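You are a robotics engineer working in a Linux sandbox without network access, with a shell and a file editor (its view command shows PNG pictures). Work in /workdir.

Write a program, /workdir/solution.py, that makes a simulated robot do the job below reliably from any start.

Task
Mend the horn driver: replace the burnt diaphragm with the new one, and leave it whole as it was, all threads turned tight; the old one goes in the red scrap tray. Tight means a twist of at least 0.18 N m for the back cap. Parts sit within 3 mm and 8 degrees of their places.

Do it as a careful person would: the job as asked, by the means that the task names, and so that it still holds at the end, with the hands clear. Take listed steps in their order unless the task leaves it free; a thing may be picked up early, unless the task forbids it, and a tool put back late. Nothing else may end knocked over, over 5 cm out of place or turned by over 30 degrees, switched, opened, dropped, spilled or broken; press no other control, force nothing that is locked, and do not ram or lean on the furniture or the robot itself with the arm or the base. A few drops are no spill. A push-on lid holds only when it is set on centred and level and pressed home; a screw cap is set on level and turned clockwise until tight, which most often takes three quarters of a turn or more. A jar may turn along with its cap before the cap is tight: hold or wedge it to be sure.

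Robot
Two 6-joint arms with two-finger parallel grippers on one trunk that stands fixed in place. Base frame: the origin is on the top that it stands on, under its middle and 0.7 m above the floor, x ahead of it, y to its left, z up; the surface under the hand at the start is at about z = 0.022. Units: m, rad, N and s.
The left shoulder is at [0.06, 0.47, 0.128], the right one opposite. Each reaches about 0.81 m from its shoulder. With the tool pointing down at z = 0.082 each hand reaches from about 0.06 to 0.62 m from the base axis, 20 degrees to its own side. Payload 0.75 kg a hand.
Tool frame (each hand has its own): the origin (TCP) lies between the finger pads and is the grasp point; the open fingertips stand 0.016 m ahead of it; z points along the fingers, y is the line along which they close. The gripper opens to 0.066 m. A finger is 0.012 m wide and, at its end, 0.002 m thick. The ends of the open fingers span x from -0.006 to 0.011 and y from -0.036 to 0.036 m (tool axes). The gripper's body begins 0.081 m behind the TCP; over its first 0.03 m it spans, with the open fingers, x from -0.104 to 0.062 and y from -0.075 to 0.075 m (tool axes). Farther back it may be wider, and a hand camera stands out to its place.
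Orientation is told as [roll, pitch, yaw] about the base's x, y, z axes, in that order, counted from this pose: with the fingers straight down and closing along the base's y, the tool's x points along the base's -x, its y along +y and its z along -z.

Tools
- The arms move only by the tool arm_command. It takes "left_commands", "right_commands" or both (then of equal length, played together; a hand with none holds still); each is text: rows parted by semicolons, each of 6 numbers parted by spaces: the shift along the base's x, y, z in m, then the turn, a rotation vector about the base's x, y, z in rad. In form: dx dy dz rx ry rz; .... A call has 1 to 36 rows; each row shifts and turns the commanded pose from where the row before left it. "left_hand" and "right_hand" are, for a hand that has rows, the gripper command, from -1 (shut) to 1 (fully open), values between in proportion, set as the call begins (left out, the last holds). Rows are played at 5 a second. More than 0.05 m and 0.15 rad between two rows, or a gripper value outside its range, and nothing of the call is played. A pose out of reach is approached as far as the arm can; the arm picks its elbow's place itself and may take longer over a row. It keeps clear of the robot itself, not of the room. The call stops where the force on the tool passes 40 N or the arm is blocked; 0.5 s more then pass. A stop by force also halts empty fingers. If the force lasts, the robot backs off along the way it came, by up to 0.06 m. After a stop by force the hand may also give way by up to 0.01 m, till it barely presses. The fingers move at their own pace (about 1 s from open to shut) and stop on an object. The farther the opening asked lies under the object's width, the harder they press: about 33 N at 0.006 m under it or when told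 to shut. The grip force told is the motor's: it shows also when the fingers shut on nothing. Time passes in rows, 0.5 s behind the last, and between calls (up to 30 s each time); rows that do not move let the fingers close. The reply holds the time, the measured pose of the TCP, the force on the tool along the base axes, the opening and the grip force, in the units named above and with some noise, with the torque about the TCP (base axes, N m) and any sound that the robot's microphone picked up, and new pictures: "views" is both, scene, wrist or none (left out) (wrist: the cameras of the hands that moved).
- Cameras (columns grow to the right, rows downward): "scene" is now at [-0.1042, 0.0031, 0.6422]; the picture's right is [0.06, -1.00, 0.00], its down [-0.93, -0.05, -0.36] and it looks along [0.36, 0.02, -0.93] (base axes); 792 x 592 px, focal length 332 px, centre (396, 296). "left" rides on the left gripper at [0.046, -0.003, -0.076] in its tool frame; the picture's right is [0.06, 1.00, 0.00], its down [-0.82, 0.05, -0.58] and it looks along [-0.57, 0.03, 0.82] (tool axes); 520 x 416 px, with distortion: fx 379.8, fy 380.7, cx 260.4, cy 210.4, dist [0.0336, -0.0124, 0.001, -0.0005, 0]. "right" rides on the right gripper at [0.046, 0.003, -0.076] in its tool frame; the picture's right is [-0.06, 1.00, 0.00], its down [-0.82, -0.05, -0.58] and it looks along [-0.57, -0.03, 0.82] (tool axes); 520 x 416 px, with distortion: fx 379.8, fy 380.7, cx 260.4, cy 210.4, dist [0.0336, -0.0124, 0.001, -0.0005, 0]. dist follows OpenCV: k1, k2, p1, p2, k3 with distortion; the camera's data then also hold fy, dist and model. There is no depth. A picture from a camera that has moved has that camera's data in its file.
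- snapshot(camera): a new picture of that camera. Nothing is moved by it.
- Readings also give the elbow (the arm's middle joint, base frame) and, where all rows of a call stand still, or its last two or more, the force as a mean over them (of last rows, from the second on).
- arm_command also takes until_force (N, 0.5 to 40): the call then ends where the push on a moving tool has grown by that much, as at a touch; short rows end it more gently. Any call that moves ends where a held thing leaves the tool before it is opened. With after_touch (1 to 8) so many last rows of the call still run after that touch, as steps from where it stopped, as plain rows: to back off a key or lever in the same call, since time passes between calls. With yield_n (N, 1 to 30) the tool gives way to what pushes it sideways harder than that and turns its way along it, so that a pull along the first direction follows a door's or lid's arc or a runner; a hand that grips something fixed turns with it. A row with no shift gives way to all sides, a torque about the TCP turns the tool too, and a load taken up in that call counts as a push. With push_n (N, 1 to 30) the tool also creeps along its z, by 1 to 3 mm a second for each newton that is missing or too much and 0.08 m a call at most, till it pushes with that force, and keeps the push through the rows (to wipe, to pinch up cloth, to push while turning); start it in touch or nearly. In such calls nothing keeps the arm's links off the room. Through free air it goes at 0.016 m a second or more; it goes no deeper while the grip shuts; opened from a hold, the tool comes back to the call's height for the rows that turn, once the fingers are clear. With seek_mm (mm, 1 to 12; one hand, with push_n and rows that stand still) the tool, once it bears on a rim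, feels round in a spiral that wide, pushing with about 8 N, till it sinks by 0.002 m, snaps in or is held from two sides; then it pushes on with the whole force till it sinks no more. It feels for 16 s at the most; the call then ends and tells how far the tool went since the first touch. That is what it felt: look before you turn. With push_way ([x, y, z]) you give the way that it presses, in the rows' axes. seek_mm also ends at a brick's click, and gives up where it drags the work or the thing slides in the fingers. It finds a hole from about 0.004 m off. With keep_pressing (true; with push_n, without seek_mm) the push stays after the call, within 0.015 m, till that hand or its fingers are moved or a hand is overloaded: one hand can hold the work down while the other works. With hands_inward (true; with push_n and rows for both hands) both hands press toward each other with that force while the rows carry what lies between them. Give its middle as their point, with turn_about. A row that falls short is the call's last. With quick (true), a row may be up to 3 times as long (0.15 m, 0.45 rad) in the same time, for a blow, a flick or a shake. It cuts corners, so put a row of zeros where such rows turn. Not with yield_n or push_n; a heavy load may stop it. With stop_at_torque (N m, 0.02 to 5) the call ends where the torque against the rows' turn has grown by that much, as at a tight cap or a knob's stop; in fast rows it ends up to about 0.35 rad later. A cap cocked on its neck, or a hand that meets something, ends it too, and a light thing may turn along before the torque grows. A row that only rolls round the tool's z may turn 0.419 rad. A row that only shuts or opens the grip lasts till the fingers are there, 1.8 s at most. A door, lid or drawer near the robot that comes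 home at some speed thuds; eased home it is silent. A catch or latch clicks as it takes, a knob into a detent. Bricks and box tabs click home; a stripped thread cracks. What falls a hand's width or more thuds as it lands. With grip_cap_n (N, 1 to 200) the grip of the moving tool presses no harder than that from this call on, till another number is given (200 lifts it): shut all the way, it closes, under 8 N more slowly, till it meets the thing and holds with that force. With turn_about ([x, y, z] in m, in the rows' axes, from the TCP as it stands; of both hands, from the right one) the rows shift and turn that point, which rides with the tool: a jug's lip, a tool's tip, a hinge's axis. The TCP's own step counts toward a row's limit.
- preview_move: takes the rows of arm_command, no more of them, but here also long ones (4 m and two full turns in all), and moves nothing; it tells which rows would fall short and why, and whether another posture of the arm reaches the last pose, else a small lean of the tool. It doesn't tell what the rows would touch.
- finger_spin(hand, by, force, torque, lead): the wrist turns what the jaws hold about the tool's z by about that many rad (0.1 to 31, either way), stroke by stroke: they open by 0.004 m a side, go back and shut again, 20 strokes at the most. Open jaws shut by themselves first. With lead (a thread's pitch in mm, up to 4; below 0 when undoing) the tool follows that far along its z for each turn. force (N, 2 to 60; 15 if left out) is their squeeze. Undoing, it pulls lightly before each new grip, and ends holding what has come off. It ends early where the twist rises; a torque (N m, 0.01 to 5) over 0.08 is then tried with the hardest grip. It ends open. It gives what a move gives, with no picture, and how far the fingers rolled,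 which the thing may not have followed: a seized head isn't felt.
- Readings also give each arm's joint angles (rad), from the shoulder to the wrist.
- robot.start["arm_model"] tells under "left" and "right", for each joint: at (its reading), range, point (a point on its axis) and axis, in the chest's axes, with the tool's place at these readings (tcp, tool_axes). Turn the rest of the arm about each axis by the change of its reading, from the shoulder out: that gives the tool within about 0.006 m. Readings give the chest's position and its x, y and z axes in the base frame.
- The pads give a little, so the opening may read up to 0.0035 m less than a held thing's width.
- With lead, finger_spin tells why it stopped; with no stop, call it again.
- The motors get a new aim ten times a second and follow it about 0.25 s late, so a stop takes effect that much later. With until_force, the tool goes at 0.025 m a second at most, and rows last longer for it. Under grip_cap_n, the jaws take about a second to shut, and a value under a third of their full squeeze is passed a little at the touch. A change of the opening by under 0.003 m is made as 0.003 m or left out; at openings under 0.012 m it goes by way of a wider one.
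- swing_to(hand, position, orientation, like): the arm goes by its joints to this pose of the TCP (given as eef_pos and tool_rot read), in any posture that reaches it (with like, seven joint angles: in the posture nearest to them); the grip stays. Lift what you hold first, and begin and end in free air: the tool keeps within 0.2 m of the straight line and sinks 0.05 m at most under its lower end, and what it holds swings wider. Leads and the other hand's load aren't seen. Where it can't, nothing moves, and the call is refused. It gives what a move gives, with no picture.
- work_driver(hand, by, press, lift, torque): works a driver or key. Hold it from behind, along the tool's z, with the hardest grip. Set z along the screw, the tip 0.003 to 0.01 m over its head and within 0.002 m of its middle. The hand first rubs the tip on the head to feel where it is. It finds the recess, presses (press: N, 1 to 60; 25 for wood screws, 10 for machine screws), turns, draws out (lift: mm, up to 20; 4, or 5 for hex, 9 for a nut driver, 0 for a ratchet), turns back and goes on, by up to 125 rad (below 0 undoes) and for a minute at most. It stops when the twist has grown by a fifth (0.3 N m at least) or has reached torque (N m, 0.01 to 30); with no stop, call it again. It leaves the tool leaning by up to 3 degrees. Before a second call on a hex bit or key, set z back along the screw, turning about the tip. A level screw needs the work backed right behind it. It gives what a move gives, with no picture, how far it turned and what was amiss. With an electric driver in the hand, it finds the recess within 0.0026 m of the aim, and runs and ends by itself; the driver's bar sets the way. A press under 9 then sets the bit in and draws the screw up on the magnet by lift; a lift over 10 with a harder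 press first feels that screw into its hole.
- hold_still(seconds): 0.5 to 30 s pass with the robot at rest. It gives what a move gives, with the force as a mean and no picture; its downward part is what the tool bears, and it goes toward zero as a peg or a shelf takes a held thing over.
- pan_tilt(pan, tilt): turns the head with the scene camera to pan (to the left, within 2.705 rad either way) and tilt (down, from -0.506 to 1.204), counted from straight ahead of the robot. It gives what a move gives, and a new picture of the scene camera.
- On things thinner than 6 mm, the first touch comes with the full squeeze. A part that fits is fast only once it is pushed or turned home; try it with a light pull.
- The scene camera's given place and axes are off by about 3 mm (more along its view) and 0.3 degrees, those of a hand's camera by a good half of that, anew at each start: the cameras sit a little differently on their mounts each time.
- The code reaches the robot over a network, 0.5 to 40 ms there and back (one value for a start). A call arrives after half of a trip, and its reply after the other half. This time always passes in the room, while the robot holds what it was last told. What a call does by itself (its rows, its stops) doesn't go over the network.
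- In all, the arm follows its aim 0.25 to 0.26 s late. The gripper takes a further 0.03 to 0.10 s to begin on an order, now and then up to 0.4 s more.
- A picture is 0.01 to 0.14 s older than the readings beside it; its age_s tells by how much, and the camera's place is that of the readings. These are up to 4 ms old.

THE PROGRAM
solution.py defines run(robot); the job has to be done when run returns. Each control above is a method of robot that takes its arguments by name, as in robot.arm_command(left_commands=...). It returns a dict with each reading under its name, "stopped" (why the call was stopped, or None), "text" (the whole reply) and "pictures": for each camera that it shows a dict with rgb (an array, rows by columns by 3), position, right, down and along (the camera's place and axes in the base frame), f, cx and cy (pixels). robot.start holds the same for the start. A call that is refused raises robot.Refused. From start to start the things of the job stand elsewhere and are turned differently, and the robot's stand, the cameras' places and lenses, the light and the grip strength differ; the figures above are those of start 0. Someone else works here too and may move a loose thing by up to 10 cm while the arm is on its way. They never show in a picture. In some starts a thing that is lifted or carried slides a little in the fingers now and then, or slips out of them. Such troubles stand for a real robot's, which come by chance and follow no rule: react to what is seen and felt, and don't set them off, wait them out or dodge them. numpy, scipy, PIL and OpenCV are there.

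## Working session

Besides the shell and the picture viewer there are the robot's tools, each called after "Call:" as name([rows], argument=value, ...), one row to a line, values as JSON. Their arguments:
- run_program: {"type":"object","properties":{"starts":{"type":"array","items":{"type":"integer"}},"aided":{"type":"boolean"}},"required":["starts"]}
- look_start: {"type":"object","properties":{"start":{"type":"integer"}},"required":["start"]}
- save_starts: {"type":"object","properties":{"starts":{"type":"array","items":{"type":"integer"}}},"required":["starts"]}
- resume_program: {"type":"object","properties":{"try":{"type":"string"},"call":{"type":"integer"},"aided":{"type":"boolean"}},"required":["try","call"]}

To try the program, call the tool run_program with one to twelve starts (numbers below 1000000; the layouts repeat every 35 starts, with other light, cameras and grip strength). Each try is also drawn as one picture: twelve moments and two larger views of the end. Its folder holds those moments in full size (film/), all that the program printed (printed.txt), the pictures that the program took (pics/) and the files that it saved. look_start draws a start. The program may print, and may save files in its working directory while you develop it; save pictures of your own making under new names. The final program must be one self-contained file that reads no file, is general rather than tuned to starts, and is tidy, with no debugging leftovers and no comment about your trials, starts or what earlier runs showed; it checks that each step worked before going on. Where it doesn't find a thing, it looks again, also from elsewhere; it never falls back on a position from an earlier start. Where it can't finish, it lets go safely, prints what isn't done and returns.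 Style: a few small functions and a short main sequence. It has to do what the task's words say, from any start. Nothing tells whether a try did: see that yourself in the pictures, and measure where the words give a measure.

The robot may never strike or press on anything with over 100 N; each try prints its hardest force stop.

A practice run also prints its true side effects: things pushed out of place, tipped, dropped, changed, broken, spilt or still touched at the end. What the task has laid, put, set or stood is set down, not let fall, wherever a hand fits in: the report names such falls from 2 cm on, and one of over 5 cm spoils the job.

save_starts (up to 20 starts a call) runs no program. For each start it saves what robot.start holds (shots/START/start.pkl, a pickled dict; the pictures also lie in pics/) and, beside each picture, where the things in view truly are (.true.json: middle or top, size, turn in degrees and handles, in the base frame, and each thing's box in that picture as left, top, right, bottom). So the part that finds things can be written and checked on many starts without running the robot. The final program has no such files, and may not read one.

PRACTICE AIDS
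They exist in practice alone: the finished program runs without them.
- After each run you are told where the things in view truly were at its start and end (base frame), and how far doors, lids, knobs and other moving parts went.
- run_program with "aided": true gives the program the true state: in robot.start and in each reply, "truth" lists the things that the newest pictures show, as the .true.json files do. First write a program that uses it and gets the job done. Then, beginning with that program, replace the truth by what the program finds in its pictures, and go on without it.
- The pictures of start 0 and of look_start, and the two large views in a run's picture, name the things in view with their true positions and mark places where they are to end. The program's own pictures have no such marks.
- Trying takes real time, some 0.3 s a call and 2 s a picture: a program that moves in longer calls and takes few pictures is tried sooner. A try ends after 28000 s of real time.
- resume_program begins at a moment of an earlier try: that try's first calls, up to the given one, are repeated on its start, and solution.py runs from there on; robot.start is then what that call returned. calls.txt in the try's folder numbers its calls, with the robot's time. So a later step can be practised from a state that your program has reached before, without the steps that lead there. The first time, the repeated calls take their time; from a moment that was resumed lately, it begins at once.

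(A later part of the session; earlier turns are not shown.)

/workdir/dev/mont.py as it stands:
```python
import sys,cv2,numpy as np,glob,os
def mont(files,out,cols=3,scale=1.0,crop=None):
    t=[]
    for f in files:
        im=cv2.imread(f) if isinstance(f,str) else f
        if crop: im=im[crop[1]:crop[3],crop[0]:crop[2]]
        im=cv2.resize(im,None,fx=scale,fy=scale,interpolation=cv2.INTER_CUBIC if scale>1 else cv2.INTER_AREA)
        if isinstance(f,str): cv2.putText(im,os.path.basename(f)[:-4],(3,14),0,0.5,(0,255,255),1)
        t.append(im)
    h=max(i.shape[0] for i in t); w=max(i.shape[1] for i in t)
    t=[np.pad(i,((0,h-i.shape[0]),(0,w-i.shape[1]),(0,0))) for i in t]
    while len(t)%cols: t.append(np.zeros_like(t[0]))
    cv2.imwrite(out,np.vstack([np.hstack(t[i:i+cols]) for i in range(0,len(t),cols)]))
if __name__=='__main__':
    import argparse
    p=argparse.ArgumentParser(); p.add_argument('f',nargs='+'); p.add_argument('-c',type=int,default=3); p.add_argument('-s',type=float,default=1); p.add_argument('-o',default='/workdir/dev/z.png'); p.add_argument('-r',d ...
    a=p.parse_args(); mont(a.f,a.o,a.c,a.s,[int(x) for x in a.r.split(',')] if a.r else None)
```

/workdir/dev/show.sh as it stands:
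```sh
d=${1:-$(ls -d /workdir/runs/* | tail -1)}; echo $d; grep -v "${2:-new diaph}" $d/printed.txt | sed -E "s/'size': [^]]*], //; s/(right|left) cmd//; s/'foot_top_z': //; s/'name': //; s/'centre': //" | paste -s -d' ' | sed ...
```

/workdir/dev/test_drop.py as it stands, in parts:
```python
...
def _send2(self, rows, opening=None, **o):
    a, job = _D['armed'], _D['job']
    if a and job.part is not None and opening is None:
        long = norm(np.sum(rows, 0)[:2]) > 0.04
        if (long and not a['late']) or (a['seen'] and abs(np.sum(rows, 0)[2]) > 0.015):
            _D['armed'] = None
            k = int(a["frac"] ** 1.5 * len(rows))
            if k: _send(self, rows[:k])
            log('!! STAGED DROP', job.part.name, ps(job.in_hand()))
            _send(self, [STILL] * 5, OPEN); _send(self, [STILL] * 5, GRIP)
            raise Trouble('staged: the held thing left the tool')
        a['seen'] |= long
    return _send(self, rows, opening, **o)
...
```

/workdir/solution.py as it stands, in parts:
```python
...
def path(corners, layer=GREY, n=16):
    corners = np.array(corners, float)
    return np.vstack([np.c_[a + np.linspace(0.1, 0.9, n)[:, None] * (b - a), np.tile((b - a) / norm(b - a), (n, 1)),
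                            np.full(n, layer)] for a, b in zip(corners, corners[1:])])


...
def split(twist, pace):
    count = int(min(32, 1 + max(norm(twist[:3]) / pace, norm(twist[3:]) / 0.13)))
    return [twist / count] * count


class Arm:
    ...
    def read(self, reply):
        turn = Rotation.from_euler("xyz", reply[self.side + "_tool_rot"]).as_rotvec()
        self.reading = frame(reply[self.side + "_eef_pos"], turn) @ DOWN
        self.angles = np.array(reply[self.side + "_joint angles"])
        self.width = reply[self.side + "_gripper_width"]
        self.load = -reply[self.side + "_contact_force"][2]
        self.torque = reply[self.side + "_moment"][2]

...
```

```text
truly, at the end (base frame, m): new diaphragm middle [0.14, -0.05, 0.059], turned -90.0 degrees; back cap middle [0.14, -0.05, 0.067], turned -23.0 degrees; burnt diaphragm middle [0.099, -0.232, 0.009], turned -130.0 degrees; scrap top [0.098, -0.233, 0.004], turned -58.0 degrees; radio tone knob middle [0.341, 0.156, 0.106], turned to 0.0 degrees (shut 0.0, open 270.0); radio tuning knob middle [0.341, 0.133, 0.106], turned to 0.0 degrees (shut 0.0, open 270.0); radio volume knob middle [0.341, 0.11, 0.106], turned to 0.0 degrees (shut 0.0, open 270.0); white parts tray middle [0.127, 0.177, 0.007], turned -118.0 degrees; red scrap tray middle [0.098, -0.233, 0.013], turned -58.0 degrees; black rubber strip middle [0.248, -0.349, 0.002], turned -89.0 degrees; portable radio middle [0.365, 0.196, 0.057], turned -90.0 degrees; pink repair ticket middle [0.29, -0.338, 0.001], its own corners [[0.301, -0.302, 0.0], [0.252, -0.337, 0.0], [0.279, -0.374, 0.0], [0.327, -0.339, 0.0]], 100% lying open; subwoofer cabinet middle [0.407, -0.373, 0.109], turned -54.0 degrees; blue cable hank middle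 [0.433, 0.256, 0.062], turned -90.0 degrees; horn driver magnet middle [0.14, -0.05, 0.036], turned -90.0 degrees; black speaker wire middle [0.409, -0.242, 0.024]
truly, parts that move: radio volume knob turns from 0 (shut) to 270 (open) degrees: 0 at the start, 0 to 0 on the way, 0 at the end; radio tuning knob turns from 0 (shut) to 270 (open) degrees: 0 at the start, 0 to 0 on the way, 0 at the end; radio tone knob turns from 0 (shut) to 270 (open) degrees: 0 at the start, 0 to 0 on the way, 0 at the end; radio mode slider slides from 0 (shut) to 12 (open) mm: 0 at the start, 0 to 0 on the way, 0 at the end; right bench drawer slides from 0 (shut) to 280 (open) mm: 0 at the start, 0 to 0 on the way, 0 at the end; left bench drawer slides from 0 (shut) to 280 (open) mm: 0 at the start, 0 to 0 on the way, 0 at the end
Done: take the back cap off
Done: take the clamp ring off
Done: put the burnt diaphragm in the scrap tray
new diaphragm: the new diaphragm is not where it should be
Done: fit the new diaphragm
Done: put the clamp ring back
Done: screw the back cap on tight

start 142: the program ran to its end; ended at 525 s after 373 calls; force stops 0; side effects: none; picture: runs/038_start142/film.png
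truly, at the start (base frame, m): new diaphragm middle [0.175, 0.116, 0.01], turned -104.0 degrees; back cap middle [0.14, -0.05, 0.067], turned -90.0 degrees; scrap top [0.157, -0.252, 0.004], turned -98.0 degrees; radio volume knob middle [0.341, 0.11, 0.106], turned to 0.0 degrees (shut 0.0, open 270.0); subwoofer cabinet middle [0.407, -0.373, 0.109], turned -54.0 degrees; radio tuning knob middle [0.341, 0.133, 0.106], turned to 0.0 degrees (shut 0.0, open 270.0); radio tone knob middle [0.341, 0.156, 0.106], turned to 0.0 degrees (shut 0.0, open 270.0); amplifier board middle [0.356, -0.003, 0.066], turned -90.0 degrees; radio mode slider middle [0.34, 0.195, 0.104], slid to 0.0 (shut 0.0, open 0.012); blue amplifier lead middle [0.401, 0.009, 0.054]; three-inch woofer middle [0.399, -0.056, 0.067], turned -78.0 degrees; terminal tag middle [0.364, -0.082, 0.051], turned -40.0 degrees; red speaker wire middle [0.409, -0.246, 0.024]; black speaker wire middle [0.409, -0.242, 0.024]; small transformer middle [0.468, -0.007, 0.063], turned -132.0 degrees; square speaker box middle [0.405, -0.047, 0.026], turned -90.0 degrees
truly, at the end (base frame, m): new diaphragm middle [0.14, -0.05, 0.059], turned -90.0 degrees; back cap middle [0.14, -0.05, 0.067], turned -10.0 degrees; burnt diaphragm middle [0.158, -0.251, 0.009], turned -146.0 degrees; scrap top [0.157, -0.252, 0.004], turned -98.0 degrees; radio tone knob middle [0.341, 0.156, 0.106], turned to 0.0 degrees (shut 0.0, open 270.0); red scrap tray middle [0.157, -0.252, 0.013], turned -98.0 degrees; radio tuning knob middle [0.341, 0.133, 0.106], turned to 0.0 degrees (shut 0.0, open 270.0); radio volume knob middle [0.341, 0.11, 0.106], turned to 0.0 degrees (shut 0.0, open 270.0); white parts tray middle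 [0.15, 0.161, 0.007], turned -104.0 degrees; black rubber strip middle [0.248, -0.349, 0.002], turned -89.0 degrees; pink repair ticket middle [0.29, -0.338, 0.001], its own corners [[0.301, -0.302, 0.0], [0.252, -0.337, 0.0], [0.279, -0.374, 0.0], [0.327, -0.339, 0.0]], 100% lying open; portable radio middle [0.365, 0.196, 0.057], turned -90.0 degrees; subwoofer cabinet middle [0.407, -0.373, 0.109], turned -54.0 degrees; horn driver magnet middle [0.14, -0.05, 0.036], turned -90.0 degrees; blue cable hank middle [0.433, 0.256, 0.062], turned -90.0 degrees; black speaker wire middle [0.409, -0.242, 0.024]
truly, parts that move: radio volume knob turns from 0 (shut) to 270 (open) degrees: 0 at the start, 0 to 0 on the way, 0 at the end; radio tuning knob turns from 0 (shut) to 270 (open) degrees: 0 at the start, 0 to 0 on the way, 0 at the end; radio tone knob turns from 0 (shut) to 270 (open) degrees: 0 at the start, 0 to 0 on the way, 0 at the end; radio mode slider slides from 0 (shut) to 12 (open) mm: 0 at the start, 0 to 0 on the way, 0 at the end; right bench drawer slides from 0 (shut) to 280 (open) mm: 0 at the start, 0 to 0 on the way, 0 at the end; left bench drawer slides from 0 (shut) to 280 (open) mm: 0 at the start, 0 to 0 on the way, 0 at the end
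Done: take the back cap off
Done: take the clamp ring off
Done: put the burnt diaphragm in the scrap tray
Done: fit the new diaphragm
Done: put the clamp ring back
Done: screw the back cap on tight

start 143: the program ran to its end; ended at 547 s after 378 calls; force stops 0; side effects: none; picture: runs/038_start143/film.png
truly, at the start (base frame, m): new diaphragm middle [0.123, 0.143, 0.01], turned -88.0 degrees; back cap middle [0.14, -0.05, 0.067], turned -90.0 degrees; scrap top [0.107, -0.221, 0.004], turned -121.0 degrees; radio volume knob middle [0.341, 0.11, 0.106], turned to 0.0 degrees (shut 0.0, open 270.0); radio tuning knob middle [0.341, 0.133, 0.106], turned to 0.0 degrees (shut 0.0, open 270.0); radio tone knob middle [0.341, 0.156, 0.106], turned to 0.0 degrees (shut 0.0, open 270.0); amplifier board middle [0.356, -0.003, 0.066], turned -90.0 degrees; subwoofer cabinet middle [0.407, -0.373, 0.109], turned -54.0 degrees; radio mode slider middle [0.34, 0.195, 0.104], slid to 0.0 (shut 0.0, open 0.012); blue amplifier lead middle [0.401, 0.009, 0.054]; three-inch woofer middle [0.399, -0.056, 0.067], turned -78.0 degrees; terminal tag middle [0.364, -0.082, 0.051], turned -40.0 degrees; small transformer middle [0.468, -0.007, 0.063], turned -132.0 degrees; short cream wire middle [0.409, -0.099, 0.051], turned -90.0 degrees; square speaker box middle [0.405, -0.047, 0.026], turned -90.0 degrees; black speaker wire middle [0.409, -0.242, 0.024]
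truly, at the end (base frame, m): new diaphragm middle [0.14, -0.05, 0.059], turned -90.0 degrees; back cap middle [0.14, -0.05, 0.067], turned -18.0 degrees; burnt diaphragm middle [0.108, -0.222, 0.009], turned -134.0 degrees; scrap top [0.107, -0.221, 0.004], turned -121.0 degrees; radio tone knob middle [0.341, 0.156, 0.106], turned to 0.0 degrees (shut 0.0, open 270.0); radio tuning knob middle [0.341, 0.133, 0.106], turned to 0.0 degrees (shut 0.0, open 270.0); red scrap tray middle [0.107, -0.221, 0.013], turned -121.0 degrees; radio volume knob middle [0.341, 0.11, 0.106], turned to 0.0 degrees (shut 0.0, open 270.0); white parts tray middle [0.087, 0.18, 0.007], turned -88.0 degrees; black rubber strip middle [0.248, -0.349, 0.002], turned -89.0 degrees; portable radio middle [0.365, 0.196, 0.057], turned -90.0 degrees; pink repair ticket middle [0.29, -0.338, 0.001], its own corners [[0.301, -0.302, 0.0], [0.252, -0.337, 0.0], [0.279, -0.374, 0.0], [0.327, -0.339, 0.0]], 100% lying open; subwoofer cabinet middle [0.407, -0.373, 0.109], turned -54.0 degrees; blue cable hank middle [0.433, 0.256, 0.062], turned -90.0 degrees; horn driver magnet middle [0.14, -0.05, 0.036], turned -90.0 degrees; new four-inch woofer middle [0.31, 0.45, 0.024], turned -90.0 degrees
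truly, parts that move: radio volume knob turns from 0 (shut) to 270 (open) degrees: 0 at the start, 0 to 0 on the way, 0 at the end; radio tuning knob turns from 0 (shut) to 270 (open) degrees: 0 at the start, 0 to 0 on the way, 0 at the end; radio tone knob turns from 0 (shut) to 270 (open) degrees: 0 at the start, 0 to 0 on the way, 0 at the end; radio mode slider slides from 0 (shut) to 12 (open) mm: 0 at the start, 0 to 0 on the way, 0 at the end; right bench drawer slides from 0 (shut) to 280 (open) mm: 0 at the start, 0 to 0 on the way, 0 at the end; left bench drawer slides from 0 (shut) to 280 (open) mm: 0 at the start, 0 to 0 on the way, 0 at the end
Done: take the back cap off
Done: take the clamp ring off
Done: put the burnt diaphragm in the scrap tray
Done: fit the new diaphragm
Done: put the clamp ring back
Done: screw the back cap on tight

start 144: the program ran to its end; ended at 531 s after 368 calls; force stops 0; side effects: none; picture: runs/038_start144/film.png
truly, at the start (base frame, m): new diaphragm middle [0.134, 0.13, 0.01], turned -107.0 degrees; back cap middle [0.14, -0.05, 0.067], turned -90.0 degrees; scrap top [0.127, -0.25, 0.004], turned -81.0 degrees; radio volume knob middle [0.341, 0.11, 0.106], turned to 0.0 degrees (shut 0.0, open 270.0); radio tuning knob middle [0.341, 0.133, 0.106], turned to 0.0 degrees (shut 0.0, open 270.0); amplifier board middle [0.356, -0.003, 0.066], turned -90.0 degrees; radio tone knob middle [0.341, 0.156, 0.106], turned to 0.0 degrees (shut 0.0, open 270.0); blue amplifier lead middle [0.401, 0.009, 0.054]; three-inch woofer middle [0.399, -0.056, 0.067], turned -78.0 degrees; small transformer middle [0.468, -0.007, 0.063], turned -132.0 degrees; terminal tag middle [0.364, -0.082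, 0.051], turned -40.0 degrees; square speaker box middle [0.405, -0.047, 0.026], turned -90.0 degrees; short cream wire middle [0.409, -0.099, 0.051], turned -90.0 degrees; red crocodile clip middle [0.482, -0.046, 0.053], turned 118.0 degrees; subwoofer cabinet middle [0.407, -0.373, 0.109], turned -54.0 degrees; portable radio middle [0.365, 0.196, 0.057], turned -90.0 degrees
truly, at the end (base frame, m): new diaphragm middle [0.14, -0.05, 0.059], turned -90.0 degrees; back cap middle [0.14, -0.05, 0.067], turned -28.0 degrees; burnt diaphragm middle [0.128, -0.249, 0.009], turned -138.0 degrees; scrap top [0.127, -0.25, 0.004], turned -81.0 degrees; radio tone knob middle [0.341, 0.156, 0.106], turned to 0.0 degrees (shut 0.0, open 270.0); red scrap tray middle [0.127, -0.25, 0.013], turned -81.0 degrees; radio tuning knob middle [0.341, 0.133, 0.106], turned to 0.0 degrees (shut 0.0, open 270.0); radio volume knob middle [0.341, 0.11, 0.106], turned to 0.0 degrees (shut 0.0, open 270.0); white parts tray middle [0.111, 0.177, 0.007], turned -107.0 degrees; black rubber strip middle [0.248, -0.349, 0.002], turned -89.0 degrees; pink repair ticket middle [0.29, -0.338, 0.001], its own corners [[0.301, -0.302, 0.0], [0.252, -0.337, 0.0], [0.279, -0.374, 0.0], [0.327, -0.339, 0.0]], 100% lying open; portable radio middle [0.365, 0.196, 0.057], turned -90.0 degrees; subwoofer cabinet middle [0.407, -0.373, 0.109], turned -54.0 degrees; horn driver magnet middle [0.14, -0.05, 0.036], turned -90.0 degrees; blue cable hank middle [0.433, 0.256, 0.062], turned -90.0 degrees; black speaker wire middle [0.409, -0.242, 0.024]
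truly, parts that move: radio volume knob turns from 0 (shut) to 270 (open) degrees: 0 at the start, 0 to 0 on the way, 0 at the end; radio tuning knob turns from 0 (shut) to 270 (open) degrees: 0 at the start, 0 to 0 on the way, 0 at the end; radio tone knob turns from 0 (shut) to 270 (open) degrees: 0 at the start, 0 to 0 on the way, 0 at the end; right bench drawer slides from 0 (shut) to 280 (open) mm: 0 at the start, 0 to 0 on the way, 0 at the end; radio mode slider slides from 0 (shut) to 12 (open) mm: 0 at the start, 0 to 0 on the way, 0 at the end; left bench drawer slides from 0 (shut) to 280 (open) mm: 0 at the start, 0 to 0 on the way, 0 at the end
Done: take the back cap off
Done: take the clamp ring off
Done: put the burnt diaphragm in the scrap tray
Done: fit the new diaphragm
Done: put the clamp ring back
Done: screw the back cap on tight

start 145: the program ran to its end; ended at 580 s after 397 calls; force stops 0; side effects: none; picture: runs/038_start145/film.png
truly, at the start (base frame, m): new diaphragm middle [0.186, 0.146, 0.01], turned -68.0 degrees; back cap middle [0.14, -0.05, 0.067], turned -90.0 degrees; scrap top [0.1, -0.26, 0.004], turned -66.0 degrees; radio volume knob middle [0.341, 0.11, 0.106], turned to 0.0 degrees (shut 0.0, open 270.0); amplifier board middle [0.356, -0.003, 0.066], turned -90.0 degrees; subwoofer cabinet middle [0.407, -0.373, 0.109], turned -54.0 degrees; radio tuning knob middle [0.341, 0.133, 0.106], turned to 0.0 degrees (shut 0.0, open 270.0); radio tone knob middle [0.341, 0.156, 0.106], turned to 0.0 degrees (shut 0.0, open 270.0); three-inch woofer middle [0.399, -0.056, 0.067], turned -78.0 degrees; blue amplifier lead middle [0.401, 0.009, 0.054]; terminal tag middle [0.364, -0.082,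 0.051], turned -40.0 degrees; square speaker box middle [0.405, -0.047, 0.026], turned -90.0 degrees; red speaker wire middle [0.409, -0.246, 0.024]; black speaker wire middle [0.409, -0.242, 0.024]; small transformer middle [0.468, -0.007, 0.063], turned -132.0 degrees; horn driver magnet middle [0.14, -0.05, 0.036], turned -90.0 degrees
truly, at the end (base frame, m): new diaphragm middle [0.14, -0.05, 0.059], turned -90.0 degrees; back cap middle [0.14, -0.05, 0.067], turned -23.0 degrees; burnt diaphragm middle [0.1, -0.263, 0.009], turned -132.0 degrees; scrap top [0.1, -0.26, 0.004], turned -66.0 degrees; radio tone knob middle [0.341, 0.156, 0.106], turned to 0.0 degrees (shut 0.0, open 270.0); radio tuning knob middle [0.341, 0.133, 0.106], turned to 0.0 degrees (shut 0.0, open 270.0); red scrap tray middle [0.1, -0.26, 0.013], turned -66.0 degrees; radio volume knob middle [0.341, 0.11, 0.106], turned to 0.0 degrees (shut 0.0, open 270.0); white parts tray middle [0.139, 0.169, 0.007], turned -68.0 degrees; black rubber strip middle [0.248, -0.349, 0.002], turned -89.0 degrees; portable radio middle [0.365, 0.196, 0.057], turned -90.0 degrees; pink repair ticket middle [0.29, -0.338, 0.001], its own corners [[0.301, -0.302, 0.0], [0.252, -0.337, 0.0], [0.279, -0.374, 0.0], [0.327, -0.339, 0.0]], 100% lying open; subwoofer cabinet middle [0.407, -0.373, 0.109], turned -54.0 degrees; blue cable hank middle [0.433, 0.256, 0.062], turned -90.0 degrees; horn driver magnet middle [0.14, -0.05, 0.036], turned -90.0 degrees; black speaker wire middle [0.409, -0.242, 0.024]
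truly, parts that move: radio volume knob turns from 0 (shut) to 270 (open) degrees: 0 at the start, 0 to 0 on the way, 0 at the end; radio tuning knob turns from 0 (shut) to 270 (open) degrees: 0 at the start, 0 to 0 on the way, 0 at the end; radio tone knob turns from 0 (shut) to 270 (open) degrees: 0 at the start, 0 to 0 on the way, 0 at the end; right bench drawer slides from 0 (shut) to 280 (open) mm: 0 at the start, 0 to 0 on the way, 0 at the end; radio mode slider slides from 0 (shut) to 12 (open) mm: 0 at the start, 0 to 0 on the way, 0 at the end; left bench drawer slides from 0 (shut) to 280 (open) mm: 0 at the start, 0 to 0 on the way, 0 at the end
Done: take the back cap off
Done: take the clamp ring off
Done: put the burnt diaphragm in the scrap tray
new diaphragm: the new diaphragm is not where it should be
Done: fit the new diaphragm
Done: put the clamp ring back
Done: screw the back cap on tight

start 146: the program ran to its end; ended at 576 s after 401 calls; force stops 0; side effects: none; picture: runs/038_start146/film.png
truly, at the start (base frame, m): new diaphragm middle [0.193, 0.136, 0.01], turned -82.0 degrees; back cap middle [0.14, -0.05, 0.067], turned -90.0 degrees; scrap top [0.126, -0.244, 0.004], turned -99.0 degrees; subwoofer cabinet middle [0.407, -0.373, 0.109], turned -54.0 degrees; radio volume knob middle [0.341, 0.11, 0.106], turned to 0.0 degrees (shut 0.0, open 270.0); amplifier board middle [0.356, -0.003, 0.066], turned -90.0 degrees; radio tuning knob middle [0.341, 0.133, 0.106], turned to 0.0 degrees (shut 0.0, open 270.0); three-inch woofer middle [0.399, -0.056, 0.067], turned -78.0 degrees; blue amplifier lead middle [0.401, 0.009, 0.054]; radio tone knob middle [0.341, 0.156, 0.106], turned to 0.0 degrees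 (shut 0.0, open 270.0); terminal tag middle [0.364, -0.082, 0.051], turned -40.0 degrees; red speaker wire middle [0.409, -0.246, 0.024]; black speaker wire middle [0.409, -0.242, 0.024]; square speaker box middle [0.405, -0.047, 0.026], turned -90.0 degrees; small transformer middle [0.468, -0.007, 0.063], turned -132.0 degrees; pink repair ticket middle [0.29, -0.338, 0.001], its own corners [[0.301, -0.302, 0.0], [0.252, -0.337, 0.0], [0.279, -0.374, 0.0], [0.327, -0.339, 0.0]], 100% lying open
truly, at the end (base frame, m): new diaphragm middle [0.14, -0.049, 0.059], turned -91.0 degrees; back cap middle [0.14, -0.05, 0.067], turned -36.0 degrees; burnt diaphragm middle [0.126, -0.244, 0.009], turned -139.0 degrees; scrap top [0.126, -0.244, 0.004], turned -99.0 degrees; radio tone knob middle [0.341, 0.156, 0.106], turned to 0.0 degrees (shut 0.0, open 270.0); red scrap tray middle [0.126, -0.244, 0.013], turned -99.0 degrees; radio tuning knob middle [0.341, 0.133, 0.106], turned to 0.0 degrees (shut 0.0, open 270.0); white parts tray middle [0.153, 0.169, 0.007], turned -82.0 degrees; radio volume knob middle [0.341, 0.11, 0.106], turned to 0.0 degrees (shut 0.0, open 270.0); black rubber strip middle [0.248, -0.349, 0.002], turned -89.0 degrees; portable radio middle [0.365, 0.196, 0.057], turned -90.0 degrees; pink repair ticket middle [0.29, -0.338, 0.001], its own corners [[0.301, -0.302, 0.0], [0.252, -0.337, 0.0], [0.279, -0.374, 0.0], [0.327, -0.339, 0.0]], 100% lying open; subwoofer cabinet middle [0.407, -0.373, 0.109], turned -54.0 degrees; horn driver magnet middle [0.14, -0.05, 0.036], turned -90.0 degrees; blue cable hank middle [0.433, 0.256, 0.062], turned -90.0 degrees; new four-inch woofer middle [0.31, 0.45, 0.024], turned -90.0 degrees
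truly, parts that move: radio volume knob turns from 0 (shut) to 270 (open) degrees: 0 at the start, 0 to 0 on the way, 0 at the end; radio tuning knob turns from 0 (shut) to 270 (open) degrees: 0 at the start, 0 to 0 on the way, 0 at the end; radio tone knob turns from 0 (shut) to 270 (open) degrees: 0 at the start, 0 to 0 on the way, 0 at the end; right bench drawer slides from 0 (shut) to 280 (open) mm: 0 at the start, 0 to 0 on the way, 0 at the end; left bench drawer slides from 0 (shut) to 280 (open) mm: 0 at the start, 0 to 0 on the way, 0 at the end
Done: take the back cap off
Done: take the clamp ring off
Done: put the burnt diaphragm in the scrap tray
Done: fit the new diaphragm
Done: put the clamp ring back
back cap: the back cap is not where it should be
Done: screw the back cap on tight
```

```bash
cd /workdir && cmp solution.py runs/038_start146/solution.py && cmp solution.py runs/034_start124/solution.py && echo "final file = the one tried" 
python - <<'E'
import glob,cv2,sys
sys.path.insert(0,'dev')
from mont import mont
ims=[]; slips=moved=0; n=0
for d in sorted(glob.glob('runs/034_start*')+glob.glob('runs/038_start*')):
    im=cv2.imread(sorted(glob.glob(d+'/film/*.png'))[-1]); h,w=im.shape[:2]
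    im=cv2.resize(im[int(h*.36):int(h*.68),int(w*.28):int(w*.78)],(396,190)).copy()
    cv2.putText(im,d.split('start')[1],(3,16),0,0.6,(0,255,255),2); ims.append(im)
    t=open(d+'/printed.txt').read(); k=t.count('left the tool'); n+=k; slips+=k>0; moved+=(k==0 and 'not where' in t)
print(len(ims),'tries;',slips,'with slips (',n,'slips );',moved,'others with a part not where expected')
mont(ims,'dev/z.png',4)
E
grep -n "open(\|pickle\|truth\|log(" solution.py
```

```text
final file = the one tried
24 tries; 6 with slips ( 9 slips ); 8 others with a part not where expected
```

View /workdir/dev/z.png

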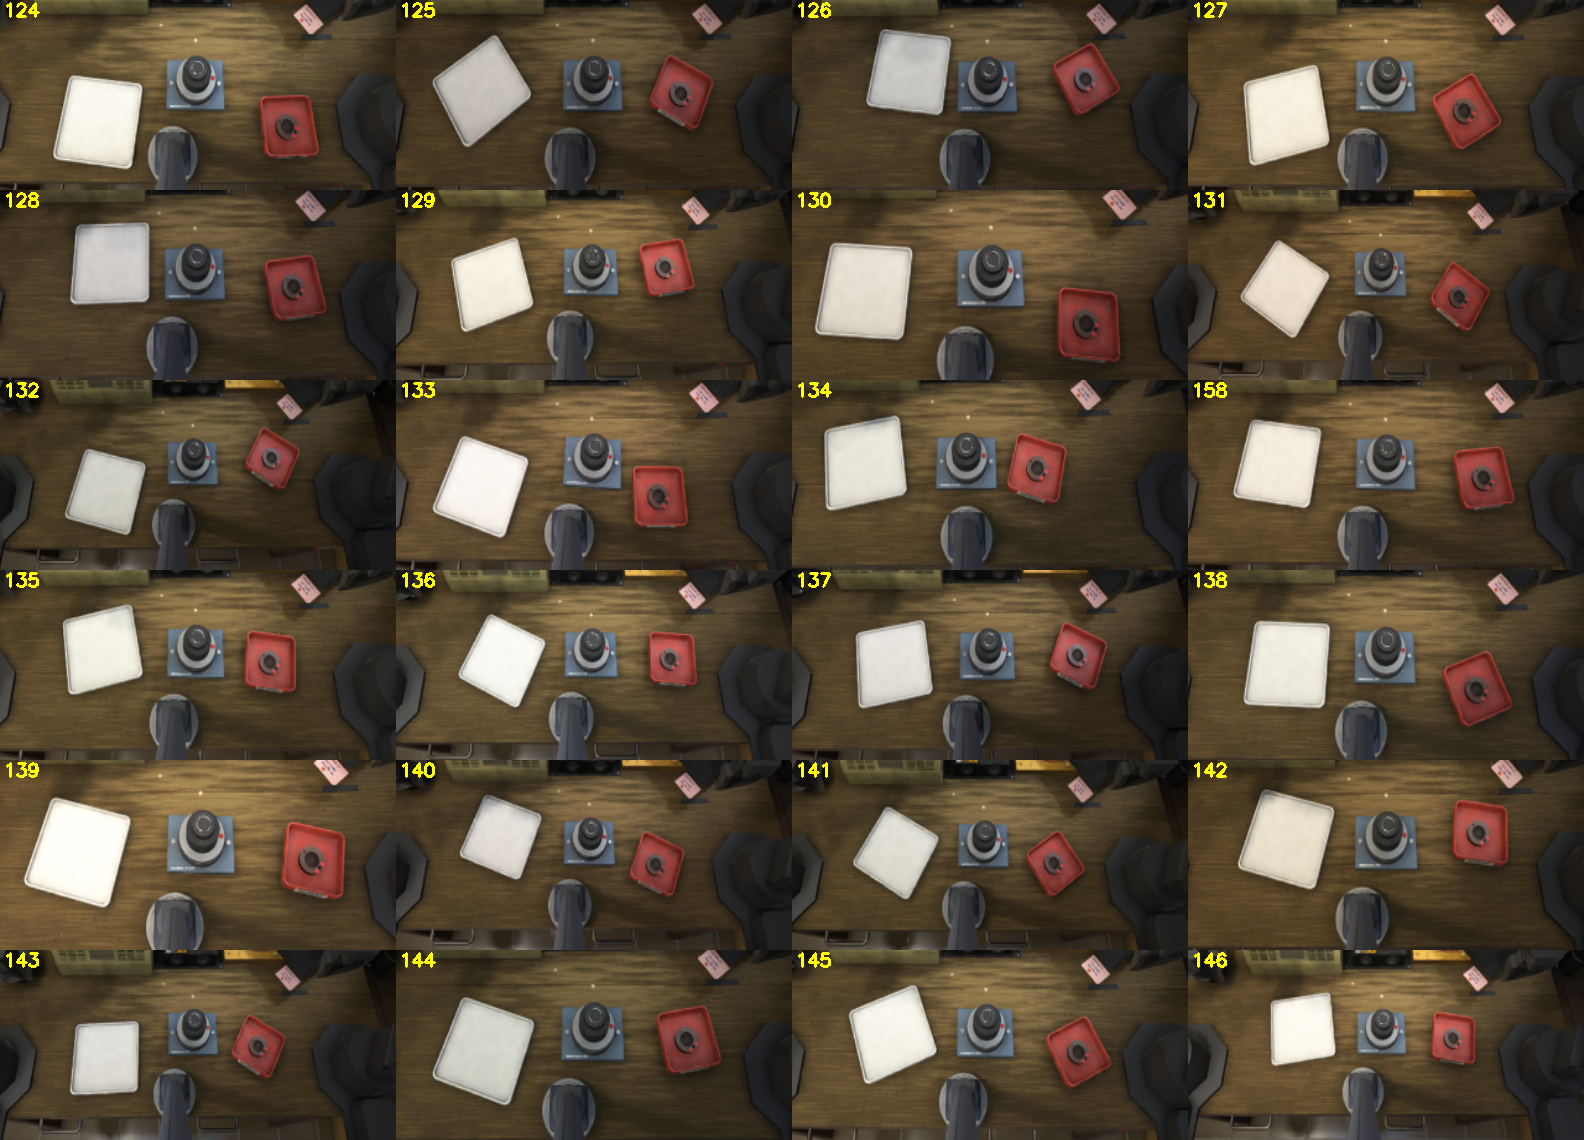

